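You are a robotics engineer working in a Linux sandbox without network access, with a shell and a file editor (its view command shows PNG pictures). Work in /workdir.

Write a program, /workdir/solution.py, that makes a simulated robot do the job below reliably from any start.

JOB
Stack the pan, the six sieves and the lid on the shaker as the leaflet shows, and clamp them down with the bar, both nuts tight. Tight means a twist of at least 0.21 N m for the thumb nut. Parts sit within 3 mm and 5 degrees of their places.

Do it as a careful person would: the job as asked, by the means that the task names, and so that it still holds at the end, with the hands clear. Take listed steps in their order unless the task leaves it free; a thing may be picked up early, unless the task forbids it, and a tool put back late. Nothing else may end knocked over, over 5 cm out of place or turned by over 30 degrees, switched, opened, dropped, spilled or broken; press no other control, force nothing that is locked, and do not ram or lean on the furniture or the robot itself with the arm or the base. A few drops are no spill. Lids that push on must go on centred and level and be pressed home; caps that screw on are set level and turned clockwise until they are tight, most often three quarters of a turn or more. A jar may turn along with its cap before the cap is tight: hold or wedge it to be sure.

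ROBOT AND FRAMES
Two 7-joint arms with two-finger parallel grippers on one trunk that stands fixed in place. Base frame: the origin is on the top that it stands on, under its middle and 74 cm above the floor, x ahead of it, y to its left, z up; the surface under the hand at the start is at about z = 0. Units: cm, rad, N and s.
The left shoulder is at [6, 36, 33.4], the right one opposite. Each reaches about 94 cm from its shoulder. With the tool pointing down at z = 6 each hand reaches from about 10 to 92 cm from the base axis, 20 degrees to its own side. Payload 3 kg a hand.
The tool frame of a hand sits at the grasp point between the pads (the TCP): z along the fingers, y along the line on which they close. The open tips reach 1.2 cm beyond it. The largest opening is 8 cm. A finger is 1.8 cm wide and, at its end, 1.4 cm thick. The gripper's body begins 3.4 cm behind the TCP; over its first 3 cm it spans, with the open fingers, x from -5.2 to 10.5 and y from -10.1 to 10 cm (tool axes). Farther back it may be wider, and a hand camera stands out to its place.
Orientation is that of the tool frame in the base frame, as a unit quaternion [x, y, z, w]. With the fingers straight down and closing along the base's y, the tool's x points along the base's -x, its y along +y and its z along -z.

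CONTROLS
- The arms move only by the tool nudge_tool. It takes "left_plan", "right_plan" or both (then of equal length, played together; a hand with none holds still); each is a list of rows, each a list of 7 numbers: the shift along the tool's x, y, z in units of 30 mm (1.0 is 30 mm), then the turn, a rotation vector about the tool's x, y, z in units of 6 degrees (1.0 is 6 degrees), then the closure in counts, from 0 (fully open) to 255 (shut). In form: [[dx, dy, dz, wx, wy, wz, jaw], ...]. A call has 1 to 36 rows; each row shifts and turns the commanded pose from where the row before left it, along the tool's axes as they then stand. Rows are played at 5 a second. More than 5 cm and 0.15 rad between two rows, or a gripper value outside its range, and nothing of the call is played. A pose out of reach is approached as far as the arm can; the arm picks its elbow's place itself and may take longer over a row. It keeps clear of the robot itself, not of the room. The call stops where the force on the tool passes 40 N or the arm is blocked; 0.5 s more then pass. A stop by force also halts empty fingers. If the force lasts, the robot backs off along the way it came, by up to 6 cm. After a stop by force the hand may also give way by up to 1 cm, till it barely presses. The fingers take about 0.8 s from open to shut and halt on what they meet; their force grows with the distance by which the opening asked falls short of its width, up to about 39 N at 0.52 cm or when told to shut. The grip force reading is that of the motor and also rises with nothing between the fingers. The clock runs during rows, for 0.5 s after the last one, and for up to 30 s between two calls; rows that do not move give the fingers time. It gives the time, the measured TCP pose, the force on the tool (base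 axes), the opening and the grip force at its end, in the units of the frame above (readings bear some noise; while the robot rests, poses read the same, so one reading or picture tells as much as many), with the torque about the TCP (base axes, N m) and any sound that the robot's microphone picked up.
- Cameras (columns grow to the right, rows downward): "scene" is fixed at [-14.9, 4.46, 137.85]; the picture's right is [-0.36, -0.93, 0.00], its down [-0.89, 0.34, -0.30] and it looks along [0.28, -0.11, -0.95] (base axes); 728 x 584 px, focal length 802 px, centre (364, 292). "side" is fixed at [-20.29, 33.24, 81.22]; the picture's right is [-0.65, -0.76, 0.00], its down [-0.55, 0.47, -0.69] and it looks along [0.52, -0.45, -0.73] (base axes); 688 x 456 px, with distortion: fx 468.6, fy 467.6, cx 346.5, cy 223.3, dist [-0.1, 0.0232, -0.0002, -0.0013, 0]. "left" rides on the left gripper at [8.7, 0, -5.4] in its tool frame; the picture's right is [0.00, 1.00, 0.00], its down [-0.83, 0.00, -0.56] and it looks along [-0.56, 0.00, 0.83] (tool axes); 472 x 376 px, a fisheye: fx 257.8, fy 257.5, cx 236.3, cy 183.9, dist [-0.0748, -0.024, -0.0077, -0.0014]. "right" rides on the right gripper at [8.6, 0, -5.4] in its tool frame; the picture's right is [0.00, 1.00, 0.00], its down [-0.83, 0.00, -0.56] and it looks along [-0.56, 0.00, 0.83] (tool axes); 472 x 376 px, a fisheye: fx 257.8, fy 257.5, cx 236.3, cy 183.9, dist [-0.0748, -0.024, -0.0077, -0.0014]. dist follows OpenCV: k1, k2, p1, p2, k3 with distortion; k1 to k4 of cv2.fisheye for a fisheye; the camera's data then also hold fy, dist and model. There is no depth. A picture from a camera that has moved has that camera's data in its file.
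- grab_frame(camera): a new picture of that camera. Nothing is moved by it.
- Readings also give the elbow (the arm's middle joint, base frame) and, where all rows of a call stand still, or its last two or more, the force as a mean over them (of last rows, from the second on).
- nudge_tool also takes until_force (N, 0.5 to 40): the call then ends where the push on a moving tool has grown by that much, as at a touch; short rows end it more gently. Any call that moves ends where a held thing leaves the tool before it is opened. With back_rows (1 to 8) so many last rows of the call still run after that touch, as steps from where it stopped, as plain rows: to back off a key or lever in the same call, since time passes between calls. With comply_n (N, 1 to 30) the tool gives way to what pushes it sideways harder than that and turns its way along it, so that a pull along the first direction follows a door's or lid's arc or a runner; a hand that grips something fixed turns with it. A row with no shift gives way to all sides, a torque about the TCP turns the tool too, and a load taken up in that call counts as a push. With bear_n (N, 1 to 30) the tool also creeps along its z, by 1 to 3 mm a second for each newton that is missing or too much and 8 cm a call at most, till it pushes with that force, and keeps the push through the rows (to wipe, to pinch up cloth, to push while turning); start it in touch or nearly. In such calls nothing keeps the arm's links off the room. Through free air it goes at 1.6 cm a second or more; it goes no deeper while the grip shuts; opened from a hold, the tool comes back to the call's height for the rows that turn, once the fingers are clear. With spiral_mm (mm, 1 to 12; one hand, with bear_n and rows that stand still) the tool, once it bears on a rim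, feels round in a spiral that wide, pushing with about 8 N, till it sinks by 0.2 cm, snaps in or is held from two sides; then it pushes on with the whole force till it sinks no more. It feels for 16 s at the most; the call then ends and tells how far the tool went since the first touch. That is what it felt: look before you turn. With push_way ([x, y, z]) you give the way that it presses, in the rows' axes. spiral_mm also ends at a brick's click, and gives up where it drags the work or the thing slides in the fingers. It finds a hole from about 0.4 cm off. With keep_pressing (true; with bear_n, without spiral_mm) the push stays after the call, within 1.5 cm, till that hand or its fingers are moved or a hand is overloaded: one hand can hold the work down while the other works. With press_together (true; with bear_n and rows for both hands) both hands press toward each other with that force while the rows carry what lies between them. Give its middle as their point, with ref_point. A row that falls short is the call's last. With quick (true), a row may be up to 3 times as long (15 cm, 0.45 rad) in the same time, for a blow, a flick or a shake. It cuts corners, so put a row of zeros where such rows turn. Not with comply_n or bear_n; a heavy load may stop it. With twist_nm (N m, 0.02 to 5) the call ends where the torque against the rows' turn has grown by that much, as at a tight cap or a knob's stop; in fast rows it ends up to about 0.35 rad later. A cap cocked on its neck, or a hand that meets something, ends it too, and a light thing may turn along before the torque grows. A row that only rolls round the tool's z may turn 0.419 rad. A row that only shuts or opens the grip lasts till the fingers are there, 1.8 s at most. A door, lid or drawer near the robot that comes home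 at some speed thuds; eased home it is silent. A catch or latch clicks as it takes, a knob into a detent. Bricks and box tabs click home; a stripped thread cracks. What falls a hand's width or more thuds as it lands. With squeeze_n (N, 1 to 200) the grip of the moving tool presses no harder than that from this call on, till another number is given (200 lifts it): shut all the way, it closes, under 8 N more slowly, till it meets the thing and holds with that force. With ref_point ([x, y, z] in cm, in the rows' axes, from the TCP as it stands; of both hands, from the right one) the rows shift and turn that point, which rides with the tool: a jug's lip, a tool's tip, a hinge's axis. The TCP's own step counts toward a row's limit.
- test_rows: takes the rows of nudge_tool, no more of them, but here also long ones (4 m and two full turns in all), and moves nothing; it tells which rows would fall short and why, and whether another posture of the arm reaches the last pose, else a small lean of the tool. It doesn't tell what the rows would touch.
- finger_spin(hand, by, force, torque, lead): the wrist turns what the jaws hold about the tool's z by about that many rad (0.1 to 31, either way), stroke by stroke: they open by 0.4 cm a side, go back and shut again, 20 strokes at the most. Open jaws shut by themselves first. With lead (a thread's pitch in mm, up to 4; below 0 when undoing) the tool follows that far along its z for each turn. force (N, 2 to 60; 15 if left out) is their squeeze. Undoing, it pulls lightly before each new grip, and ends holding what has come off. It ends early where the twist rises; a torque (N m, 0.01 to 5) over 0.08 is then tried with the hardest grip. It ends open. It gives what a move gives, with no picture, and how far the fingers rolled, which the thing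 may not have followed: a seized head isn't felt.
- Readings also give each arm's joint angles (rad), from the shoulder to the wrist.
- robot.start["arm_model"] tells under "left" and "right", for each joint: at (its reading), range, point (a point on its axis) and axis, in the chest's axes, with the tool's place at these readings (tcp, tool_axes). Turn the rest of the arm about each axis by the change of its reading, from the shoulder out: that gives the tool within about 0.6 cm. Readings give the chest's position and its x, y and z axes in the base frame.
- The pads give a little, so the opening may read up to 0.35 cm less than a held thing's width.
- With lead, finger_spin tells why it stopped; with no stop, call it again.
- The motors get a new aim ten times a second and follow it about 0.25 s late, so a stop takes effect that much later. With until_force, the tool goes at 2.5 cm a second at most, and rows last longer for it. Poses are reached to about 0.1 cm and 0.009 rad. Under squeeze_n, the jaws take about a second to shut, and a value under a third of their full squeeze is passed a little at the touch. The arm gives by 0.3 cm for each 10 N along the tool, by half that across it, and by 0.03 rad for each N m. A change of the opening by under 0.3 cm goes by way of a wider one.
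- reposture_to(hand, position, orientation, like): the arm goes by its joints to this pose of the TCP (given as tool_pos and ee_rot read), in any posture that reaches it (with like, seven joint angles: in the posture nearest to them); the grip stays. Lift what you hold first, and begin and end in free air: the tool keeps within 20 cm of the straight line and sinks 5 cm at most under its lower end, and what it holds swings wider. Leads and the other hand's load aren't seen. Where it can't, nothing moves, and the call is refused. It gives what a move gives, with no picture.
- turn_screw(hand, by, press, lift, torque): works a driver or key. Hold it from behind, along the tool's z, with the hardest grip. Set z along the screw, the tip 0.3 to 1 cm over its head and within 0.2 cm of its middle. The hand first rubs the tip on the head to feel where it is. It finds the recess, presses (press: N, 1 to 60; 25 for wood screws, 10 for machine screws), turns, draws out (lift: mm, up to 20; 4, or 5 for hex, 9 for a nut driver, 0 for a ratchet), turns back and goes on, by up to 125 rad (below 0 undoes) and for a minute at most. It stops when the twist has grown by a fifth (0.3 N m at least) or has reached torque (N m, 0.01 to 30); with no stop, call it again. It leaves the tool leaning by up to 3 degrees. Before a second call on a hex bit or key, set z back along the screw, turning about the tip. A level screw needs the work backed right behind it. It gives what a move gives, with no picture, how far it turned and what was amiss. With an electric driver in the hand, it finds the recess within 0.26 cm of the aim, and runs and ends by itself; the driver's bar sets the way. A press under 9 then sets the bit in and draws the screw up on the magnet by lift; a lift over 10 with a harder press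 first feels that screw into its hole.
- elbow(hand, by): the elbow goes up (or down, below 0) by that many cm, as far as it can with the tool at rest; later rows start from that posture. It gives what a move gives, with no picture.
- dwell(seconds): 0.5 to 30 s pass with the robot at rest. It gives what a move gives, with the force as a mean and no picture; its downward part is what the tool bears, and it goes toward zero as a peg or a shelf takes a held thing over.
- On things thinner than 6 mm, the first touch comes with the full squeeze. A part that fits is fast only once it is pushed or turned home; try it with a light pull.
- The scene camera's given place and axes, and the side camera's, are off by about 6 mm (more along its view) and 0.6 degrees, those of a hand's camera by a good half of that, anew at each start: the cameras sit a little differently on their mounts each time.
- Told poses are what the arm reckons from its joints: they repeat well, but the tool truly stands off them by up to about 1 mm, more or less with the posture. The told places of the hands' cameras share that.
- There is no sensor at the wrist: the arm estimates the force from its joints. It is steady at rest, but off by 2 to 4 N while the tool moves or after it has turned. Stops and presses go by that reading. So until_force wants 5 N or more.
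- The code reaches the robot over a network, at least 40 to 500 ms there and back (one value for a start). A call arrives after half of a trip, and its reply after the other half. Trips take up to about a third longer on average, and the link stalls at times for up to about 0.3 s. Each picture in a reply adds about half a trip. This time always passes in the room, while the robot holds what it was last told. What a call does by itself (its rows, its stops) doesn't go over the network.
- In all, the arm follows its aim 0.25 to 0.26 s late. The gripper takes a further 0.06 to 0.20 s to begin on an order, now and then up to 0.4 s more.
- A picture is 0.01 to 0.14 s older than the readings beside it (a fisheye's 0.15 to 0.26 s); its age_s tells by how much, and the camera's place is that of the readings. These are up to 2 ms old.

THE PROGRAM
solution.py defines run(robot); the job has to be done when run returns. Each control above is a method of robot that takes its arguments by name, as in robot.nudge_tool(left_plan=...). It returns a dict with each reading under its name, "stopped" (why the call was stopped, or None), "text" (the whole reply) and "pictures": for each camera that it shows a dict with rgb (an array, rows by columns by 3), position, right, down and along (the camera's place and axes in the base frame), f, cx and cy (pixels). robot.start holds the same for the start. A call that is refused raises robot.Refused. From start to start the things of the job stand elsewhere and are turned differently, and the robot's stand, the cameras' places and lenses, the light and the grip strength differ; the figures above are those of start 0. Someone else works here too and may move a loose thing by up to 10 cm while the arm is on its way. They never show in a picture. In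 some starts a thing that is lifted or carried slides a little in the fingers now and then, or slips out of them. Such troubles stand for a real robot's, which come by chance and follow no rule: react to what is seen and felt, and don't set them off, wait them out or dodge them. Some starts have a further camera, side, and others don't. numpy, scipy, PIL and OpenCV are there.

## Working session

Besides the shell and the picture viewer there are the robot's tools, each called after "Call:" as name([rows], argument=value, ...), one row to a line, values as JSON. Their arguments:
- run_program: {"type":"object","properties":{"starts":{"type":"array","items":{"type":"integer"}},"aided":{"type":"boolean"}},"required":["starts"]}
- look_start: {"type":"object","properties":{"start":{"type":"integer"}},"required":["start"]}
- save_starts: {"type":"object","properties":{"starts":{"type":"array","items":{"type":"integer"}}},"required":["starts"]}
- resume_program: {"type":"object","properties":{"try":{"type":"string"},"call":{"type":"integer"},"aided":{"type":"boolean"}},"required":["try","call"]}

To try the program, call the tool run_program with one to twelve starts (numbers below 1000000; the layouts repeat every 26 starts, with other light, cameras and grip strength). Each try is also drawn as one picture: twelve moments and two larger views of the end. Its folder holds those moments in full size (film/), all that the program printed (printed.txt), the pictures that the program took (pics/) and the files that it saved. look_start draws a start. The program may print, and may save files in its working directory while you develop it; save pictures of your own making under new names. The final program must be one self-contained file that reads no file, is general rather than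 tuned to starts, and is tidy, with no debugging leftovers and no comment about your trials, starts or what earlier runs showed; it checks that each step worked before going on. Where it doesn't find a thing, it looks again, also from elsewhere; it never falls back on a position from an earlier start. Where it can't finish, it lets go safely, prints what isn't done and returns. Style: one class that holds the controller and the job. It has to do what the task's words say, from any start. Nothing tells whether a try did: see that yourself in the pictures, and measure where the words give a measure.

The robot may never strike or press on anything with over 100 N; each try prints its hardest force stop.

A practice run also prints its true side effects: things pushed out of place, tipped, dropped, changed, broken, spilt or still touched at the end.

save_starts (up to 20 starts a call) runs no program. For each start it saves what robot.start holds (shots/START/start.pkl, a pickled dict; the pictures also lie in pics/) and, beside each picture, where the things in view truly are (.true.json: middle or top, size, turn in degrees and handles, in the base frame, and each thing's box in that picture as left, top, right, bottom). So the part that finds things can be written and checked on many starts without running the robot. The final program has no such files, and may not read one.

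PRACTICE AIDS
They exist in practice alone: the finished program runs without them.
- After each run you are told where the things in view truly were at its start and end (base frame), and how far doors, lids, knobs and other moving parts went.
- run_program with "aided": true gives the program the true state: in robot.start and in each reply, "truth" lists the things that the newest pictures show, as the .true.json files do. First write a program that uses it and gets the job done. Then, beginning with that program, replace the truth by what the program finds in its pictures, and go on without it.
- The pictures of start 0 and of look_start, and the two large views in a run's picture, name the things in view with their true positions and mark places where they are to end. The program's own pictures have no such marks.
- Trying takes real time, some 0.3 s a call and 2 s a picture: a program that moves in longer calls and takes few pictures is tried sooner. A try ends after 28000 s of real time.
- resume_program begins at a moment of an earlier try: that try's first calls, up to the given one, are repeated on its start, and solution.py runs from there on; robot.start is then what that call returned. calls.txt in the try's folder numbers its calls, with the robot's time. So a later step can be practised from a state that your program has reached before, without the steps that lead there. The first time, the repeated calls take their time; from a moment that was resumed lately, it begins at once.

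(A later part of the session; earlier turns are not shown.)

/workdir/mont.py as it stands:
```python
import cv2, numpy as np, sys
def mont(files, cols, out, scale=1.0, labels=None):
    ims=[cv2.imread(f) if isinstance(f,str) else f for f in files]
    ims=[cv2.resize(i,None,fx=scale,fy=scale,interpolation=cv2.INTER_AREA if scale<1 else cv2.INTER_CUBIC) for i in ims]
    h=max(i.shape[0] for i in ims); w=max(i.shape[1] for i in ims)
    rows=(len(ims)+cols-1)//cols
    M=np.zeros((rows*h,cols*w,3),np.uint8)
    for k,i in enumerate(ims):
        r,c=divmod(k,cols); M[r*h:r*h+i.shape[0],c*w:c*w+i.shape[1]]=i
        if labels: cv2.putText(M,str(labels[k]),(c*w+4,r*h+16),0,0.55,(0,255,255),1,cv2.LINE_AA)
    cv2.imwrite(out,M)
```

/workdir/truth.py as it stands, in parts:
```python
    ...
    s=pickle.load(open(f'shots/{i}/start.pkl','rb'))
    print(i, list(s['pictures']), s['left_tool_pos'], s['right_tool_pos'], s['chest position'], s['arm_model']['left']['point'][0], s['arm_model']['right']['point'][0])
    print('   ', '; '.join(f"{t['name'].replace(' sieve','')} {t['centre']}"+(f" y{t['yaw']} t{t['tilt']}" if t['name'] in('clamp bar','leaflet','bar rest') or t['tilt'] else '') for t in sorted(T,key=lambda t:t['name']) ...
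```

View /workdir/v/a.png

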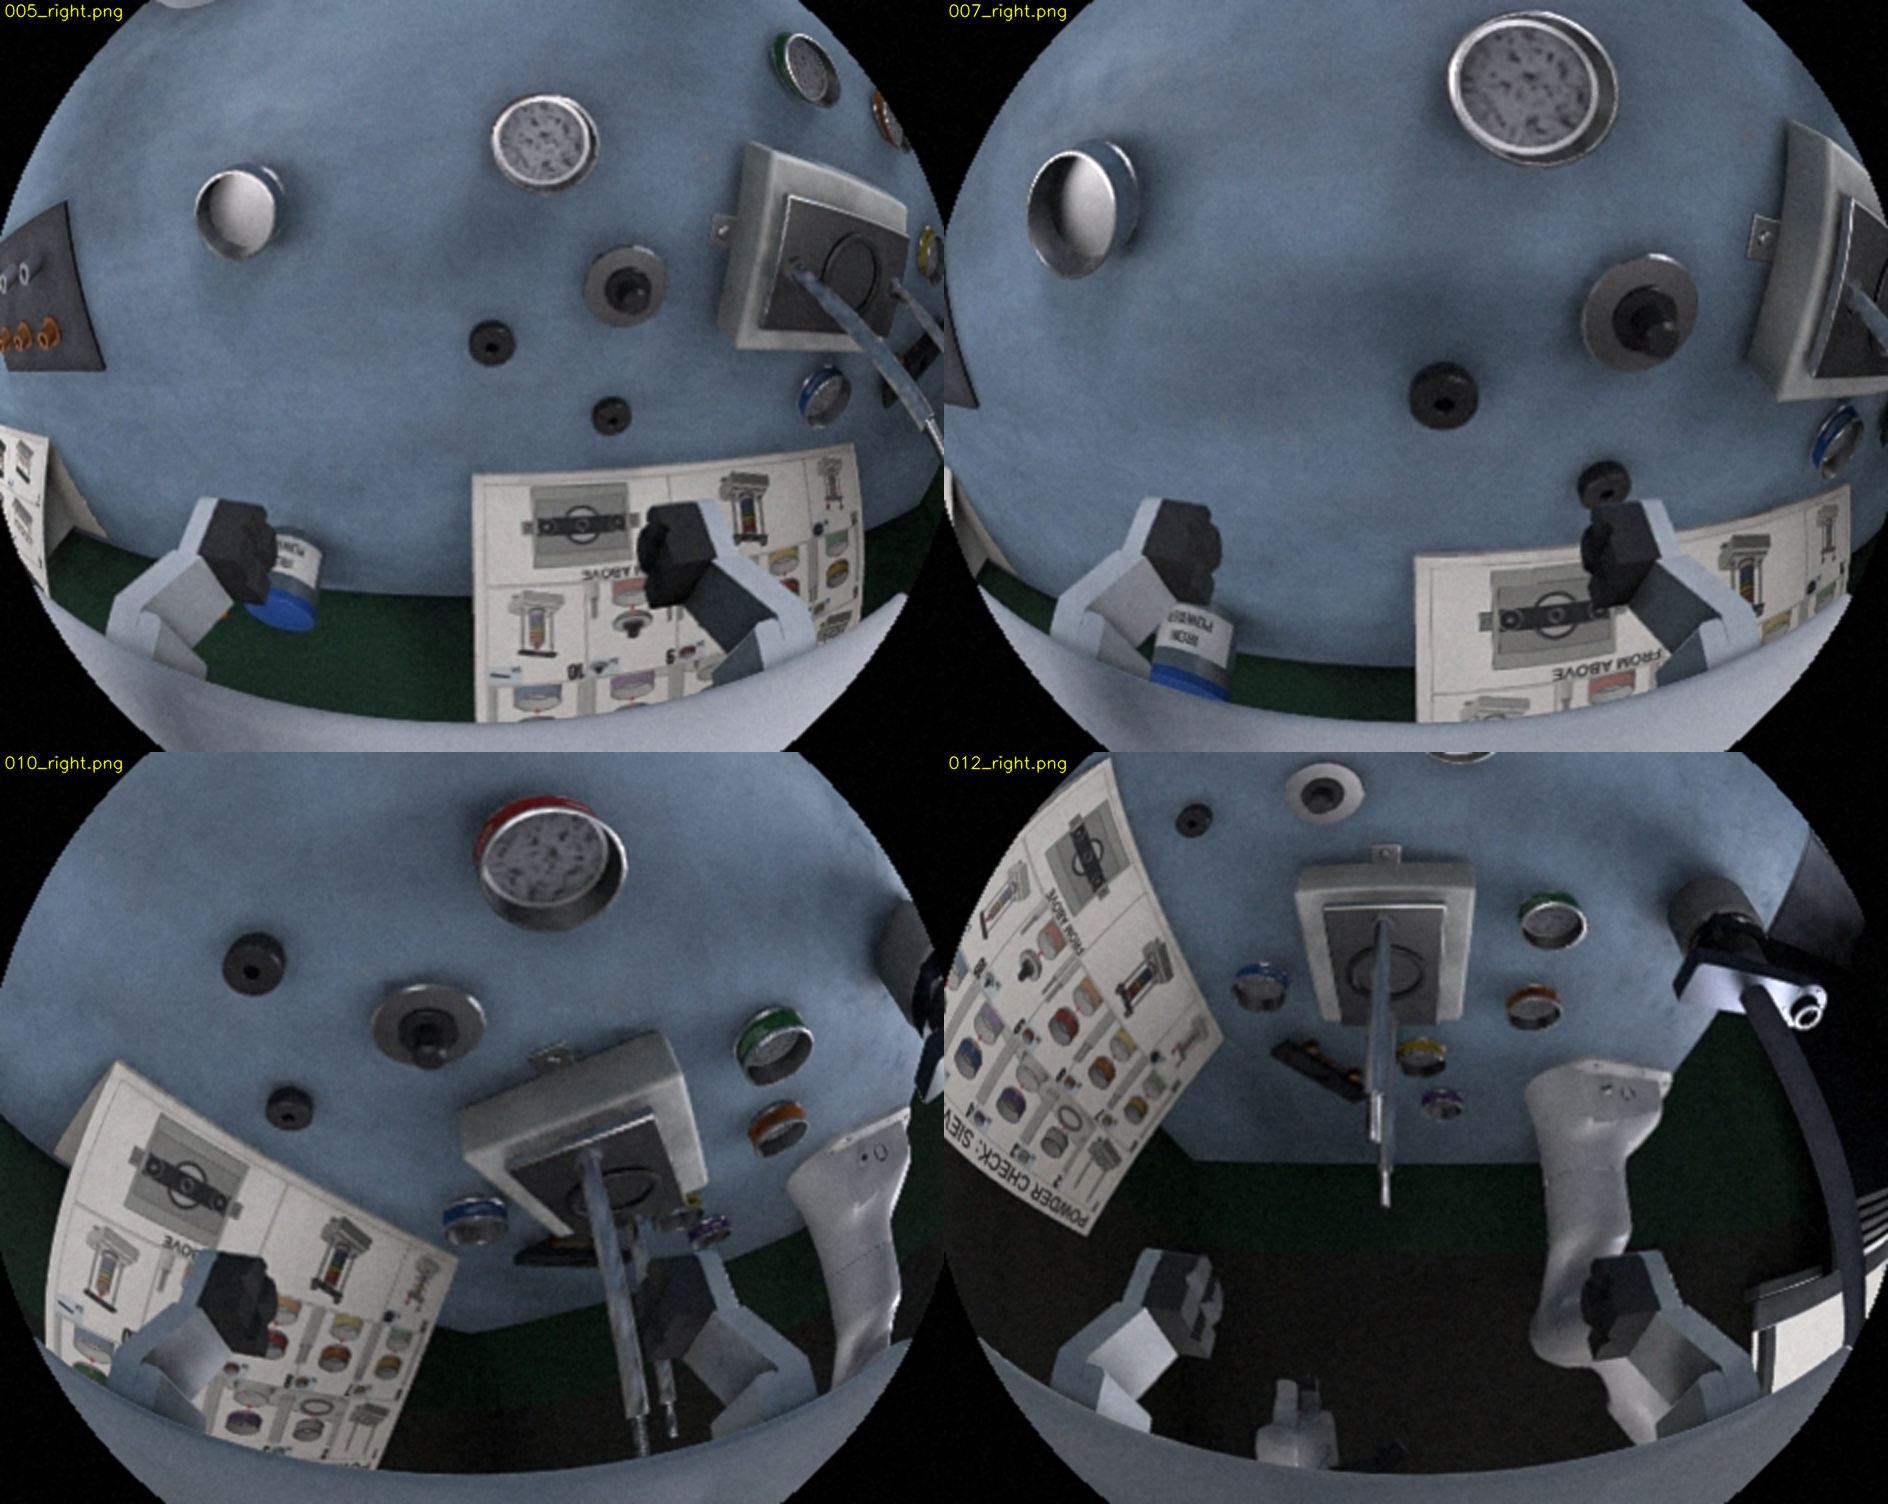

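View /workdir/v/b.png

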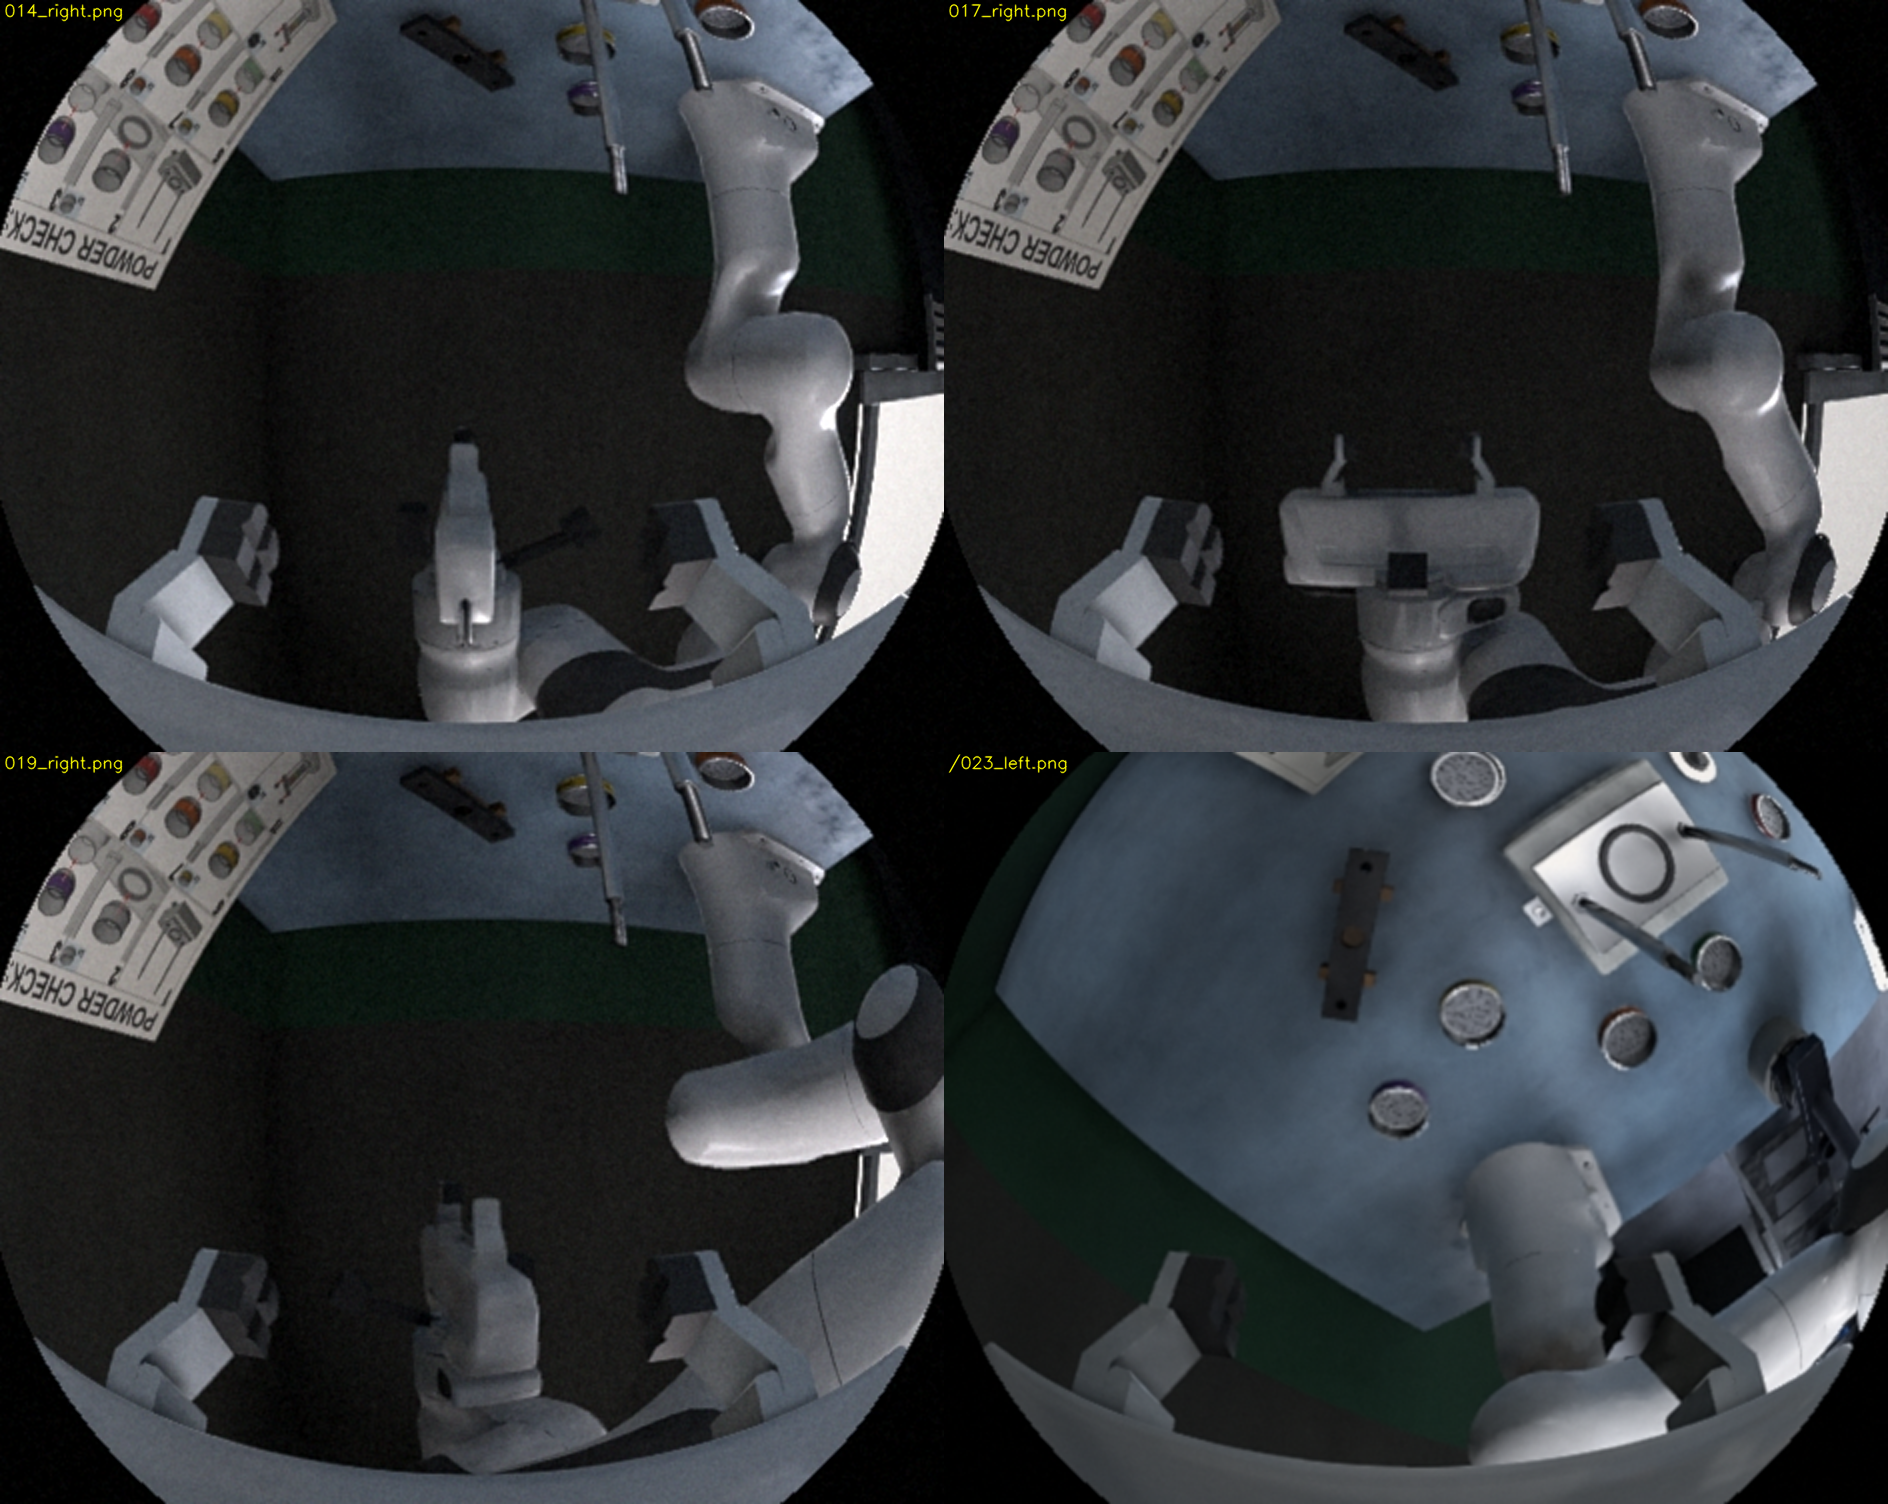

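```bash
cd /workdir; mkdir -p dev; cat > dev/geo.py <<'E'
import numpy as np, cv2, json, pickle
from scipy.spatial.transform import Rotation as Rot
def loadpic(path):
    c=json.load(open(path[:-4]+'.json')); c={k:(np.array(v) if isinstance(v,list) else v) for k,v in c.items()}
    c['rgb']=cv2.imread(path)[:,:,::-1].copy(); return c
def axes(c): return np.stack([c['right'],c['down'],c['along']],1)
def project(c,P):
    v=(np.asarray(P,float)-c['position'])@axes(c)
    x,y,z=v[...,0],v[...,1],v[...,2]
    if c.get('model')=='fisheye':
        r=np.hypot(x,y)+1e-12; t=np.arctan2(r,z); k=c['dist']; t2=t*t
        s=t*(1+t2*(k[0]+t2*(k[1]+t2*(k[2]+t2*k[3]))))/r
        a,b=x*s,y*s
    else:
        a,b=x/z,y/z
        if c.get('model')=='radial':
            k=c['dist']; r2=a*a+b*b; s=1+r2*(k[0]+r2*(k[1]+r2*k[4]))
            a,b=a*s+2*k[2]*a*b+k[3]*(r2+2*a*a), b*s+k[2]*(r2+2*b*b)+2*k[3]*a*b
    return np.stack([c['cx']+c['f']*a,c['cy']+c.get('fy',c['f'])*b],-1)
def rays(c,uv):
    uv=np.asarray(uv,float); a=(uv[...,0]-c['cx'])/c['f']; b=(uv[...,1]-c['cy'])/c.get('fy',c['f'])
    if c.get('model')=='fisheye':
        k=c['dist']; rd=np.hypot(a,b)+1e-12; t=np.linspace(0,1.3,600); t2=t*t
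        t=np.interp(rd,t*(1+t2*(k[0]+t2*(k[1]+t2*(k[2]+t2*k[3])))),t)
        v=np.stack([a/rd*np.sin(t),b/rd*np.sin(t),np.cos(t)],-1)
    else:
        if c.get('model')=='radial':
            p=cv2.undistortPoints(np.stack([a,b],-1).reshape(-1,1,2),np.eye(3),np.array(c['dist'],float)).reshape(uv.shape); a,b=p[...,0],p[...,1]
        v=np.stack([a,b,np.ones_like(a)],-1); v/=np.linalg.norm(v,axis=-1,keepdims=True)
    return v@axes(c).T
def onplane(c,uv,z):
    d=rays(c,uv); return c['position']+d*((z-c['position'][2])/d[...,2])[...,None]
def ortho(c,x0,x1,y0,y1,z,res):
    # rows: x decreasing, cols: y decreasing
    X,Y=np.meshgrid(np.arange(x1,x0,-res),np.arange(y1,y0,-res),indexing='ij')
    uv=project(c,np.stack([X,Y,np.full_like(X,z)],-1)).astype(np.float32)
    return cv2.remap(c['rgb'],uv[...,0],uv[...,1],cv2.INTER_CUBIC)
def start(i): return pickle.load(open(f'/workdir/shots/{i}/start.pkl','rb'))
def fk_poe(m,q,chest):
    R=np.eye(3); t=np.zeros(3); fr=[]
    for i in range(7):
        a=np.array(m['axis'][i]); a/=np.linalg.norm(a); p=np.array(m['point'][i])
        r=Rot.from_rotvec(a*(q[i]-m['at'][i])).as_matrix()
        t=t+R@(p-r@p); R=R@r
    return R@np.array(m['tcp'])+t+chest, R@np.array(m['tool_axes']).T
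E
cat > dev/t1.py <<'E'
from geo import *
np.set_printoptions(precision=3,suppress=True,linewidth=150)
for i in (0,15,20):
  s=start(i)
  for h in('left','right'):
    m=s['arm_model'][h]
    R=np.eye(3); t=np.zeros(3)
    print(i,h,m['at'])
    for j in range(7):
        a=np.array(m['axis'][j]); a/=np.linalg.norm(a); p=np.array(m['point'][j])
        if i==0: print('  ',R@a,R@p+t)
        r=Rot.from_rotvec(a*(0-m['at'][j])).as_matrix()
        t=t+R@(p-r@p); R=R@r
    print(fk_poe(m,np.zeros(7),np.array([0,0,33.4])))
E
cd dev; python3 t1.py
```

```text
0 left [0.55781, -0.01484, 0.13003, 2.00189, 0.00209, 1.15401, 0.68679]
   [ 0.  0. -1.] [ 6. 36.  0.]
   [0. 1. 0.] [ 6. 36.  0.]
   [-0. -0. -1.] [ 5.997 36.    31.604]
   [ 0.  1. -0.] [14.254 36.002 31.602]
   [-0.  0. -1.] [ 6.007 35.998 70.007]
   [0. 1. 0.] [ 6.007 35.998 70.007]
   [ 0.  0. -1.] [-2.785 35.997 80.701]
(array([ -2.793,  35.999, 124.101]), array([[ 1.,  0., -0.],
       [-0.,  1., -0.],
       [ 0.,  0.,  1.]]))
0 right [-0.05515, -0.81926, -0.03019, 2.71538, -0.02304, 1.24617, -0.06859]
   [0. 0. 1.] [  6. -36.   0.]
   [-0.  1.  0.] [  6. -36.   0.]
   [-0. -0.  1.] [  6.006 -36.002  31.601]
   [ 0.  1. -0.] [ 14.247 -36.004  31.603]
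   [-0.  0.  1.] [  5.992 -35.997  70.004]
   [ 0.  1. -0.] [  5.992 -35.997  70.004]
   [-0.  0.  1.] [ -2.807 -35.997  80.697]
(array([ -2.805, -35.999, 124.097]), array([[ 1.,  0., -0.],
       [-0.,  1.,  0.],
       [ 0., -0.,  1.]]))
15 left [-1.48196, -0.43389, -0.05934, 2.34171, -0.0267, 1.2336, -1.52681]
(array([ -2.803,  35.998, 124.118]), array([[ 1.,  0.,  0.],
       [-0.,  1.,  0.],
       [-0., -0.,  1.]]))
15 right [0.66898, 0.12706, 0.1316, 1.78111, -0.01763, 1.2336, 0.80512]
(array([ -2.804, -36.001, 124.1  ]), array([[ 1.,  0., -0.],
       [-0.,  1.,  0.],
       [ 0., -0.,  1.]]))
20 left [0.15917, 0.10873, 0.08692, 1.82823, -0.01134, 1.20323, 0.24906]
(array([ -2.799,  36.005, 124.103]), array([[ 1.,  0., -0.],
       [-0.,  1.,  0.],
       [ 0.,  0.,  1.]]))
20 right [0.19722, 0.20996, 0.08919, 1.4872, -0.01868, 1.44548, 0.28711]
(array([ -2.804, -36.005, 124.108]), array([[ 1., -0.,  0.],
       [ 0.,  1., -0.],
       [-0.,  0.,  1.]]))
```

```bash
cd /workdir; cat > dev/kin.py <<'E'
import numpy as np
from scipy.spatial.transform import Rotation as Rot
SH={'left':np.array([6,36,33.4]),'right':np.array([6,-36,33.4])}
LO=np.array([-2.86234,-1.72788,-2.86234,0.10472,-2.86234,-0.57596,-3.64774]); HI=np.array([2.86234,1.72788,2.86234,3.03687,2.86234,3.12414,2.07694])
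SG={'left':np.array([-1,1,-1,1,-1,1,-1.]),'right':np.ones(7)}
UP=np.array([8.25,0,31.6]); FORE=np.array([-8.25,0,38.4]); HAND=np.array([-8.8,0,20.7])
def rz(a):
    a=np.asarray(a,float); c,s,o,z=np.cos(a),np.sin(a),np.ones_like(a),np.zeros_like(a)
    return np.stack([c,-s,z,s,c,z,z,z,o],-1).reshape(a.shape+(3,3))
def ry(a):
    a=np.asarray(a,float); c,s,o,z=np.cos(a),np.sin(a),np.ones_like(a),np.zeros_like(a)
    return np.stack([c,z,s,z,o,z,-s,z,c],-1).reshape(a.shape+(3,3))
def fk(h,q):
    q=np.asarray(q)*SG[h]
    R3=rz(q[...,0])@ry(q[...,1])@rz(q[...,2]); R4=R3@ry(q[...,3]); R5=R4@rz(q[...,4]); R6=R5@ry(q[...,5]); R7=R6@rz(q[...,6])
    E=SH[h]+R3@UP; W=E+R4@FORE; T=W+R6@HAND
    return T,R7,E,W
def ik(h,p,R,n=96):
    q7=np.linspace(LO[6],HI[6],n)*SG[h][6]
    R6=R@rz(-q7); v=SH[h]-(p-R6@HAND)
    a,b=np.linalg.norm(UP),np.linalg.norm(FORE)
    c=((v*v).sum(-1)-a*a-b*b)/(2*a*b); ok=np.abs(c)<1
    q4=np.arccos(np.clip(c,-1,1))+np.arctan2(UP[0],UP[2])-np.arctan2(FORE[0],FORE[2])
    v4=-FORE-ry(-q4)@UP; v6=np.einsum('nji,nj->ni',R6,v)
    c=v4[:,2]/np.hypot(v6[:,0],v6[:,2]); ok&=np.abs(c)<1
    out=[]
    for s6 in(1,-1):
        q6=-np.arctan2(v6[:,0],v6[:,2])+s6*np.arccos(np.clip(c,-1,1)); q6=(q6+1.87)%(2*np.pi)-1.87
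        v5=np.einsum('nij,nj->ni',ry(q6),v6)
        q5=np.arctan2(v4[:,1],v4[:,0])-np.arctan2(v5[:,1],v5[:,0]); q5=(q5+np.pi)%(2*np.pi)-np.pi
        R3=R6@ry(-q6)@rz(-q5)@ry(-q4)
        for s2 in(1,-1):
            q2=s2*np.arccos(np.clip(R3[:,2,2],-1,1)); q1=np.arctan2(s2*R3[:,1,2],s2*R3[:,0,2]); q3=np.arctan2(s2*R3[:,2,1],-s2*R3[:,2,0])
            out.append((np.stack([q1,q2,q3,q4,q5,q6,q7],-1)*SG[h])[ok])
    Q=np.concatenate(out)
    return Q[((Q>LO+.03)&(Q<HI-.03)).all(1)]
def pose(yaw=0,pitch=0,roll=0):
    return (Rot.from_euler('z',yaw,degrees=True)*Rot.from_euler('y',-pitch,degrees=True)*Rot.from_quat([0,1,0,0])*Rot.from_euler('z',roll,degrees=True)).as_matrix()
def best(h,p,R):
    Q=ik(h,np.array(p,float),R,400)
    if not len(Q): return None
    c=Q[:,2]**2+0.3*Q[:,4]**2+0.1*Q[:,0]**2+0.1*Q[:,6]**2
    return Q[c.argmin()]
if __name__=='__main__':
    np.set_printoptions(precision=3,suppress=True,linewidth=150)
    for h in SH:
        q=best(h,[40,5,10],pose(30,20)); print(q,fk(h,q)[0],np.abs(fk(h,q)[1]-pose(30,20)).max())
    print(fk('left',[0.55781, -0.01484, 0.13003, 2.00189, 0.00209, 1.15401, 0.68679]))
E
cd dev; python3 kin.py; cat > t2.py <<'E'
from geo import *
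import sys; sys.path.insert(0,'..')
from mont import mont
ims=[]
for i in (4,10,15,22,21,13):
    c=start(i)['pictures']['scene']
    im=ortho(c,5,55,-25,65,4.5,0.1)[:,:,::-1].copy()
    for x in range(10,55,10): cv2.putText(im,str(x),(0,int((55-x)*10)),0,.5,(0,255,255)); cv2.line(im,(0,(55-x)*10),(900,(55-x)*10),(0,155,155))
    for y in range(-20,65,10): cv2.putText(im,str(y),(int((65-y)*10),12),0,.5,(0,255,255)); cv2.line(im,((65-y)*10,0),((65-y)*10,500),(0,155,155))
    ims.append(im)
mont(ims,2,'../v/a.png',0.8,[4,10,15,22,21,13])
E
python3 t2.py
```

```text
[ 0.866  0.206 -0.105  2.523 -0.812  0.438  2.034] [40.  5. 10.] 1.3309020528353243e-15
[ 1.241  0.357 -0.371  2.471 -0.268  0.012  0.657] [40.  5. 10.] 3.3306690738754696e-16
(array([48.508,  1.023, 36.436]), array([[-1.,  0.,  0.],
       [ 0.,  1., -0.],
       [-0., -0., -1.]]), array([11.975, 31.011, 65.118]), array([41.697,  6.609, 57.132]))
```

View /workdir/v/a.png

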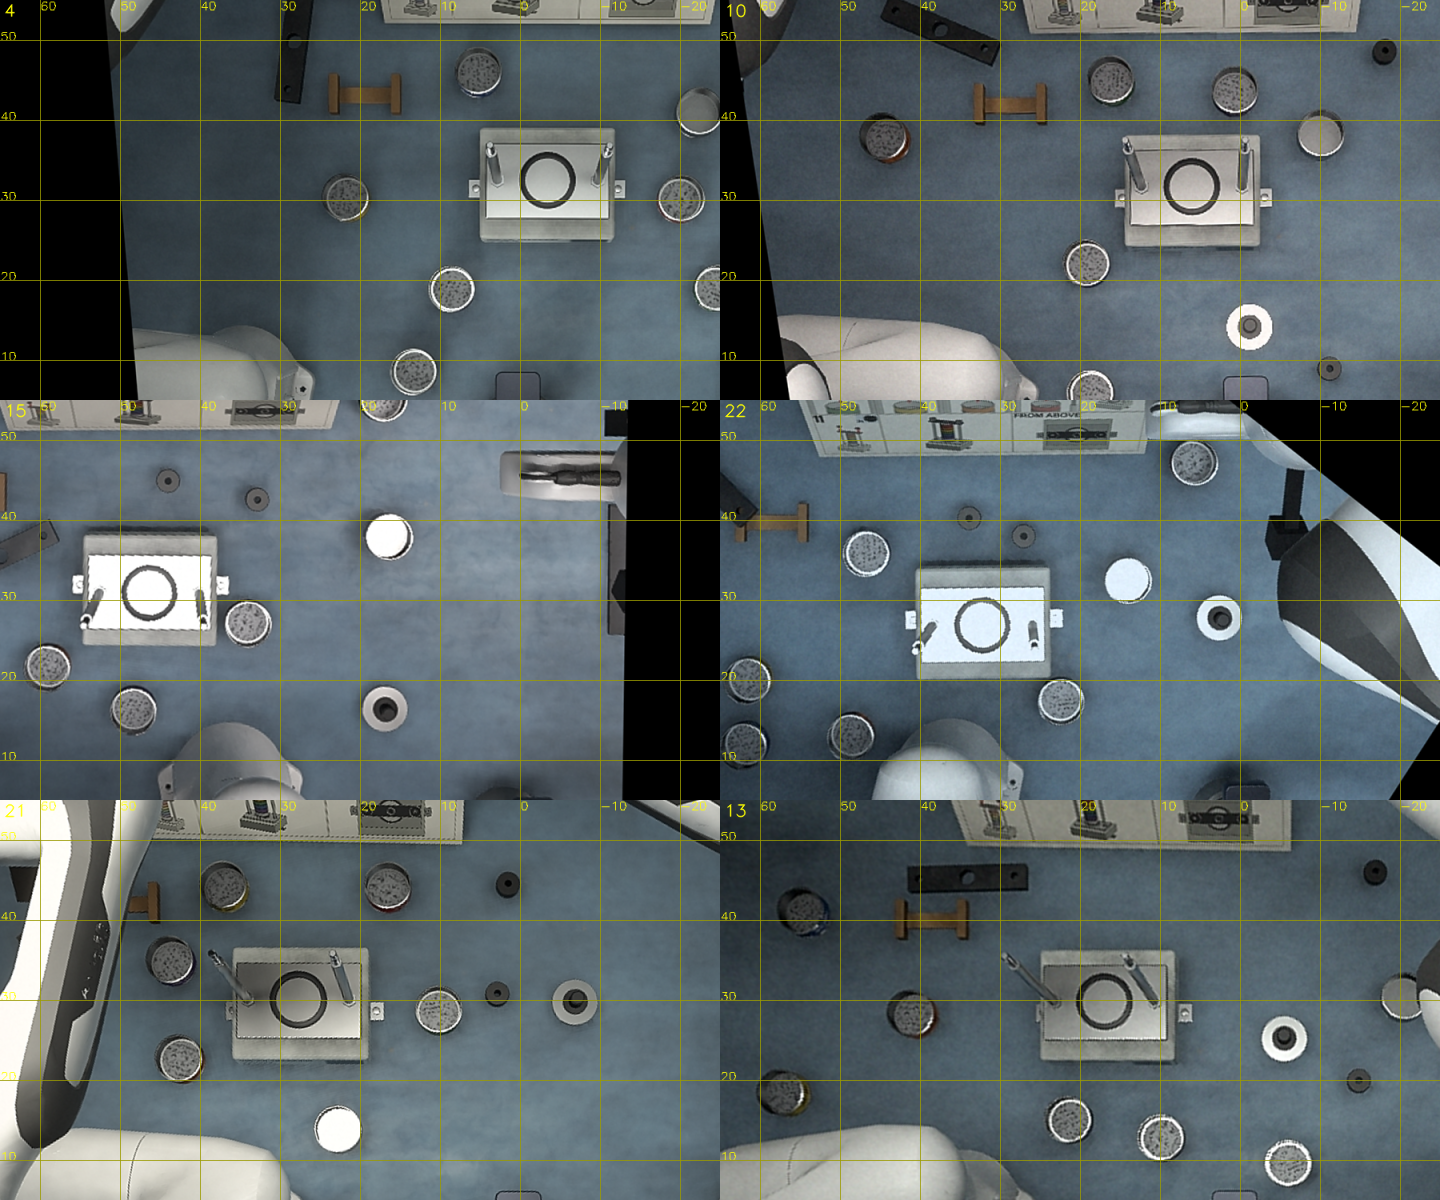

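```bash
cd /workdir; cat > dev/rig.py <<'E'
import time, pickle
class R:
    def __init__(s,robot):
        s.r=robot; s.s=robot.start; s.jaw={'left':0,'right':0}; s.log=[]
    def cur(s,h): return np.array(s.s[h+'_tool_pos']), Rot.from_quat(s.s[h+'_ee_rot'])
    def rep(s,tag,h,p,R):
        print(tag,h,np.round(p,2),'->',s.s[h+'_tool_pos'],np.degrees((s.cur(h)[1].inv()*R).as_rotvec()).round(2),s.s['stopped'],s.s['clock'],s.s[h+'_joint angles'],'F',s.s[h+'_force'],'w',s.s[h+'_width'])
        t=[l for l in s.s['text'].split('\n') if not l.startswith(('left_','right_','chest','clock'))]
        if t: print('    ',t)
    def go(s,h,p,R,step=4.0,tail=0,**k):
        q=Rot.from_matrix(R); p0,q0=s.cur(h); p=np.array(p,float)
        rv=(q0.inv()*q).as_rotvec()
        n=int(max(1,np.ceil(np.linalg.norm(p-p0)/step),np.ceil(np.linalg.norm(rv)/0.14)))
        rows=[];c=q0
        for i in range(n):
            rows.append([*(c.inv().apply((p-p0)/n)/3),*(np.degrees(rv/n)/6),s.jaw[h]]); c=c*Rot.from_rotvec(rv/n)
        rows+=[[0]*6+[s.jaw[h]]]*tail
        s.s=s.r.nudge_tool(**{h+'_plan':[[float(x) for x in r] for r in rows]},**k)
        s.rep('go',h,p,q)
    def grip(s,h,j,**k):
        s.jaw[h]=j; s.s=s.r.nudge_tool(**{h+'_plan':[[0]*6+[j]]},**k); print('grip',s.s[h+'_width'],s.s[h+'_grip_force'],s.s['clock'],s.s[h+'_force'],s.s[h+'_moment'])
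    def jump(s,h,p,R):
        q=best(h,p,R)
        if q is None: print('no ik',h,p); return
        try: s.s=s.r.reposture_to(hand=h,position=[float(x) for x in p],orientation=Rot.from_matrix(R).as_quat().tolist(),like=q.tolist())
        except s.r.Refused as e: print('refused',h,p,e); return
        s.rep('jump',h,p,Rot.from_matrix(R)); print('     like',q.round(3))
    def pic(s,c):
        r=s.r.grab_frame(camera=c); s.log.append((c,r['pictures'][c],{k:v for k,v in s.s.items() if k!='pictures'},r.get('truth'))); return r
    def save(s): pickle.dump(s.log,open('log.pkl','wb'))
E
cat > dev/e.py <<'E'
def run(robot):
    r=R(robot)
    r.jump('left',[35,45,35],pose())
    for p,y in [([31,-3.5,32],0),([31,-3.5,32],60),([31,-3.5,32],120),([31,-3.5,32],-55),([38,-20,22],90),([36,-24,14],45),([36,-24,12],-30),([42,-32,10],0),([28,-26,8],45),([44,-36,8],-30),([26,-14,30],60)]:
        if p[2]<30 and r.cur('right')[0][2]>29: r.jump('right',[38,-24,32],pose(y))
        if p[2]>=30 and r.cur('right')[0][2]<29: r.jump('right',[38,-24,32],pose(y))
        r.jump('right',p,pose(y)); r.pic('right')
    r.jump('right',[36,-30,36],pose())
    r.jump('left',[36,30,36],pose())
    # hand outline: left hand level, right camera above
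    for roll in (0,90,-90):
        r.jump('left',[38,10,32],pose(-90,90,roll)); r.pic('scene')
        r.jump('right',[42,2,52],pose(70,0)); r.pic('right'); r.pic('side')
        r.jump('right',[36,-30,46],pose())
    r.save()
E
sed '/^if __name__/,$d' dev/kin.py > /tmp/k.py; cat /tmp/k.py dev/rig.py dev/e.py > solution.py
```

```text
(no output)
```

Call:
run_program(starts=[4], aided=true)

```text
start 4: the program ran to its end; ended at 89 s after 45 calls; force stops 0; side effects: none; picture: runs/005_start4/film.png
truly, at the start (base frame, cm): catch pan middle [40.5, -22.8, 1.4], turned -67.0 degrees; purple sieve middle [17.9, 8.7, 1.3], turned 122.0 degrees; blue sieve middle [45.6, 5.3, 1.3], turned 78.0 degrees; green sieve middle [18.1, -25.4, 1.3], turned 36.0 degrees; yellow sieve middle [29.5, 22.2, 1.3], turned 144.0 degrees; orange sieve middle [7.2, 13.5, 1.3], turned -2.0 degrees; red sieve middle [29.5, -20.6, 1.3], turned 49.0 degrees; sieve lid middle [40.0, -40.1, 1.6], turned -123.0 degrees; clamp bar middle [49.7, 29.1, 0.6], turned -7.0 degrees; thumb nut middle [22.8, -32.7, 0.9], turned 2.0 degrees; thumb nut middle [52.6, -29.9, 0.9], turned 125.0 degrees; iron powder tin middle [65.0, -48.5, 4.5], turned -96.0 degrees; leaflet middle [61.9, -3.5, 13.3], turned -90.0 degrees
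truly, at the end (base frame, cm): catch pan middle [40.5, -22.8, 1.4], turned -67.0 degrees; purple sieve middle [17.9, 8.7, 1.3], turned 122.0 degrees; blue sieve middle [45.6, 5.3, 1.3], turned 78.0 degrees; green sieve middle [18.1, -25.4, 1.3], turned 36.0 degrees; yellow sieve middle [29.5, 22.2, 1.3], turned 144.0 degrees; orange sieve middle [7.2, 13.5, 1.3], turned -2.0 degrees; red sieve middle [29.5, -20.6, 1.3], turned 49.0 degrees; sieve lid middle [40.0, -40.1, 1.6], turned -123.0 degrees; clamp bar middle [49.7, 29.1, 0.6], turned -7.0 degrees; thumb nut middle [22.8, -32.7, 0.9], turned 2.0 degrees; thumb nut middle [52.6, -29.9, 0.9], turned 125.0 degrees; bar rest middle [43.0, 20.0, 0.7], turned -90.0 degrees; leaflet middle [61.9, -3.5, 13.3], turned -90.0 degrees
  2.824  1.725  1.449 -2.543]
jump right [42  2 52] -> [42.01, 2.05, 51.96] [-0.09 -0.07 -0.2 ] None 62.8 [0.611, -0.106, 0.188, 1.709, 0.019, 1.536, -0.421] F [0.7, -3.3, -0.3] w 8.0
     like [ 0.678 -0.106  0.125  1.708  0.013  1.539 -0.42 ]
jump right [ 36 -30  46] -> [35.99, -30.04, 46.01] [ 0.11 -0.11 -0.11] None 66.6 [0.155, -0.806, 0.028, 2.449, 0.021, 1.501, 0.173] F [2.3, -0.9, 1.4] w 8.0
     like [ 0.146 -0.807  0.035  2.449  0.025  1.499  0.169]
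jump left [38 10 32] -> [36.58, 10.99, 28.27] [-36.05  44.54  51.54] stopped (left hand): the arm was blocked (forearm on something outside); the commanded pose is now the measured one 71.5 [-1.011, 0.569, 1.307, 2.313, 0.599, 1.552, -2.827] F [-3.6, -0.5, 0.6] w 8.0
     ['the left forearm leant on something, up to 151 N', 'hardest press of base, trunk or arm so far: 82 N', 'stops so far: 1', 'stopped (left hand): the arm was blocked (forearm on something outside); the commanded pose is now the measured one']
     like [-1.548  1.695  1.355  2.926 -0.613  0.203 -2.758]
jump right [42  2 52] -> [41.97, 2.06, 52.02] [-0.03 -0.16  0.05] None 74.5 [0.639, -0.105, 0.164, 1.703, 0.016, 1.543, -0.422] F [0.8, -3.0, 0.5] w 8.0
     ['hardest press of base, trunk or arm so far: 82 N', 'stops so far: 1']
     like [ 0.678 -0.106  0.125  1.708  0.013  1.539 -0.42 ]
jump right [ 36 -30  46] -> [35.99, -30.01, 45.96] [0.   0.23 0.23] None 78.5 [0.152, -0.81, 0.031, 2.452, 0.023, 1.496, 0.168] F [3.1, -1.8, 0.6] w 8.0
     ['hardest press of base, trunk or arm so far: 82 N', 'stops so far: 1']
     like [ 0.146 -0.807  0.035  2.449  0.025  1.499  0.169]
jump left [38 10 32] -> [37.99, 9.99, 32.04] [ 0.16 -0.08 -0.08] None 82.2 [0.047, -0.297, 0.143, 2.824, 1.744, 1.499, -0.965] F [-3.3, -2.8, -1.9] w 8.0
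     ['hardest press of base, trunk or arm so far: 82 N', 'stops so far: 1']
     like [ 0.042 -0.296  0.149  2.826  1.747  1.501 -0.965]
jump right [42  2 52] -> [42.02, 2.07, 51.98] [-0.07  0.09  0.05] None 85.4 [0.646, -0.106, 0.155, 1.709, 0.016, 1.536, -0.424] F [0.3, -2.1, 1.3] w 8.0
     ['hardest press of base, trunk or arm so far: 82 N', 'stops so far: 1']
     like [ 0.678 -0.106  0.125  1.708  0.013  1.539 -0.42 ]
jump right [ 36 -30  46] -> [35.99, -30.02, 46.03] [ 0.11 -0.11  0.  ] None 89.2 [0.155, -0.806, 0.028, 2.447, 0.021, 1.501, 0.173] F [1.1, -1.9, 1.9] w 8.0
     ['hardest press of base, trunk or arm so far: 82 N', 'stops so far: 1']
     like [ 0.146 -0.807  0.035  2.449  0.025  1.499  0.169]
```

```bash
cd /workdir; head -42 runs/005_start4/printed.txt | cut -c1-200; python3 -c "
from mont import *
import glob
f=sorted(glob.glob('runs/005_start4/pics/*right.png'))[1:]
print(f)
mont(f[:4]+[f[4],f[10]],3,'v/a.png',1.4,[x[-13:] for x in f[:4]+[f[4],f[10]]])
g=sorted(glob.glob('runs/005_start4/pics/*scene.png'))[1:]
import cv2
mont([cv2.resize(cv2.imread(x),(727,580)) for x in f[-3:]+g],3,'v/b.png',.9)
"
```

```text
jump left [35 45 35] -> [35.01, 44.99, 34.98] [ 0.    0.11 -0.11] None 2.3 [-0.251, -0.817, -0.042, 2.735, -0.033, 1.222, -0.272] F [-1.1, 0.1, -0.9] w 8.0
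     like [-0.262 -0.816 -0.034  2.735 -0.027  1.222 -0.276]
jump right [31.  -3.5 32. ] -> [31.02, -3.49, 31.99] [-0.23 -0.11  0.11] None 4.9 [0.77, -0.405, 0.138, 2.522, 0.063, 1.028, 0.862] F [2.1, -1.7, -0.7] w 8.0
     like [ 0.794 -0.407  0.115  2.524  0.053  1.023  0.872]
jump right [31.  -3.5 32. ] -> [30.98, -3.47, 32.02] [ 0.02 -0.26 -0.1 ] None 8.2 [0.871, -0.403, 0.042, 2.522, 0.019, 1.026, -0.145] F [-1.0, -1.3, 1.4] w 8.0
     like [ 0.833 -0.406  0.078  2.524  0.036  1.022 -0.161]
jump right [31.  -3.5 32. ] -> [30.99, -3.47, 31.99] [-0.02 -0.26  0.16] None 11.4 [0.876, -0.403, 0.038, 2.524, 0.014, 1.025, -1.192] F [-1.9, -0.6, 1.0] w 8.0
     like [ 0.873 -0.405  0.04   2.524  0.019  1.022 -1.194]
jump right [31.  -3.5 32. ] -> [30.98, -3.48, 32.01] [ 0.11  0.2  -0.03] None 17.3 [0.724, -0.412, 0.183, 2.524, 0.082, 1.025, 1.81] F [2.4, -2.4, 1.2] w 8.0
     like [ 0.758 -0.409  0.149  2.524  0.069  1.024  1.819]
jump right [ 38 -24  32] -> [37.98, -24.04, 32.05] [-0.   -0.16  0.16] None 23.2 [0.398, -0.644, -0.037, 2.707, -0.026, 1.079, -1.192] F [-1.9, -2.0, -0.3] w 8.0
     like [ 0.391 -0.643 -0.031  2.708 -0.021  1.077 -1.194]
jump right [ 38 -20  22] -> [37.94, -19.97, 21.96] [ 0.08 -0.24  0.16] None 24.8 [0.447, -0.405, 0.021, 2.812, 0.009, 0.737, -1.114] F [-1.4, -1.4, 1.6] w 8.0
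     like [ 4.610e-01 -4.050e-01  2.000e-03  2.813e+00  1.000e-03  7.340e-01
 -1.108e+00]
jump right [ 36 -24  14] -> [35.97, -24.0, 13.98] [-0.11 -0.04  0.03] None 27.6 [0.368, -0.26, 0.014, 2.969, 0.007, 0.431, -0.408] F [1.5, -2.7, 0.4] w 8.0
     like [ 3.800e-01 -2.600e-01  1.000e-03  2.967e+00  0.000e+00  4.350e-01
 -4.050e-01]
jump right [ 36 -24  12] -> [36.01, -23.98, 12.02] [-0.03 -0.11 -0.27] None 31.2 [0.33, -0.176, 0.059, 2.965, 0.033, 0.353, 0.887] F [2.4, -3.5, 0.9] w 8.0
     like [ 0.336 -0.175  0.052  2.967  0.027  0.35   0.886]
jump right [ 42 -32  10] -> [42.02, -31.96, 9.98] [ 0.11 -0.23  0.11] None 34.1 [-0.096, 0.002, 0.208, 2.84, 0.005, 0.304, 0.103] F [1.4, -2.9, 0.6] w 8.0
     like [-2.260e-01  1.000e-03  3.360e-01  2.843e+00 -1.000e-03  2.980e-01
  1.110e-01]
jump right [ 28 -26   8] -> [28.01, -25.98, 8.02] [-0.09  0.21 -0.23] None 39.1 [1.297, 0.276, -1.087, 2.754, -2.36, -0.349, 1.834] F [0.1, -1.9, -0.4] w 8.0
     like [ 1.14   0.239 -0.893  2.718 -2.532 -0.328  2.034]
jump right [ 44 -36   8] -> [44.02, -36.0, 7.99] [0.06 0.22 0.09] None 44.2 [0.04, 0.113, -0.037, 2.78, 0.01, 0.246, 0.515] F [2.9, -1.7, 0.4] w 8.0
     like [ 0.036  0.112 -0.033  2.78   0.015  0.249  0.513]
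jump right [ 38 -24  32] -> [37.95, -23.97, 31.98] [-0.17  0.3   0.  ] None 47.7 [0.367, -0.649, -0.007, 2.712, -0.003, 1.072, -0.684] F [0.0, -3.3, -0.7] w 8.0
     like [ 0.352 -0.643  0.006  2.708  0.004  1.077 -0.692]
jump right [ 26 -14  30] -> [25.98, -13.99, 29.96] [-0.1  -0.06  0.1 ] None 49.6 [0.773, -0.798, 0.061, 2.855, 0.047, 1.086, -0.257] F [0.2, -4.1, 0.6] w 8.0
     like [ 0.784 -0.799  0.048  2.855  0.039  1.085 -0.247]
jump right [ 36 -30  36] -> [36.04, -29.99, 35.97] [ 0.   -0.11  0.  ] None 52.5 [0.171, -0.808, 0.023, 2.705, 0.017, 1.248, 0.18] F [1.1, -2.0, 1.6] w 8.0
     like [ 0.174 -0.811  0.02   2.707  0.015  1.246  0.183]
jump left [36 30 36] -> [35.98, 30.01, 35.99] [ 0.23  0.   -0.11] None 54.4 [0.169, -0.812, 0.024, 2.707, 0.016, 1.246, 0.18] F [-0.5, 1.3, -0.5] w 8.0
     like [ 0.174 -0.811  0.02   2.707  0.015  1.246  0.183]
jump left [38 10 32] -> [37.99, 10.03, 31.96] [-0.11  0.11  0.  ] None 59.2 [0.251, -0.29, -0.059, 2.822, 1.719, 1.449, -2.545] F [-6.4, 1.8, -0.9] w 8.0
     like [ 0.239 -0.292 -0.044  2.824  1.725  1.449 -2.543]
jump right [42  2 52] -> [42.01, 2.05, 51.96] [-0.09 -0.07 -0.2 ] None 62.8 [0.611, -0.106, 0.188, 1.709, 0.019, 1.536, -0.421] F [0.7, -3.3, -0.3] w 8.0
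     like [ 0.678 -0.106  0.125  1.708  0.013  1.539 -0.42 ]
jump right [ 36 -30  46] -> [35.99, -30.04, 46.01] [ 0.11 -0.11 -0.11] None 66.6 [0.155, -0.806, 0.028, 2.449, 0.021, 1.501, 0.173] F [2.3, -0.9, 1.4] w 8.0
     like [ 0.146 -0.807  0.035  2.449  0.025  1.499  0.169]
jump left [38 10 32] -> [36.58, 10.99, 28.27] [-36.05  44.54  51.54] stopped (left hand): the arm was blocked (forearm on something outside); the commanded pose is now the measured one 71.5 [-1.011, 0
['runs/005_start4/pics/003_right.png', 'runs/005_start4/pics/006_right.png', 'runs/005_start4/pics/009_right.png', 'runs/005_start4/pics/012_right.png', 'runs/005_start4/pics/016_right.png', 'runs/005_start4/pics/018_right.png', 'runs/005_start4/pics/021_right.png', 'runs/005_start4/pics/023_right.png', 'runs/005_start4/pics/026_right.png', 'runs/005_start4/pics/029_right.png', 'runs/005_start4/pics/033_right.png', 'runs/005_start4/pics/040_right.png', 'runs/005_start4/pics/047_right.png', 'runs/005_start4/pics/054_right.png']
```

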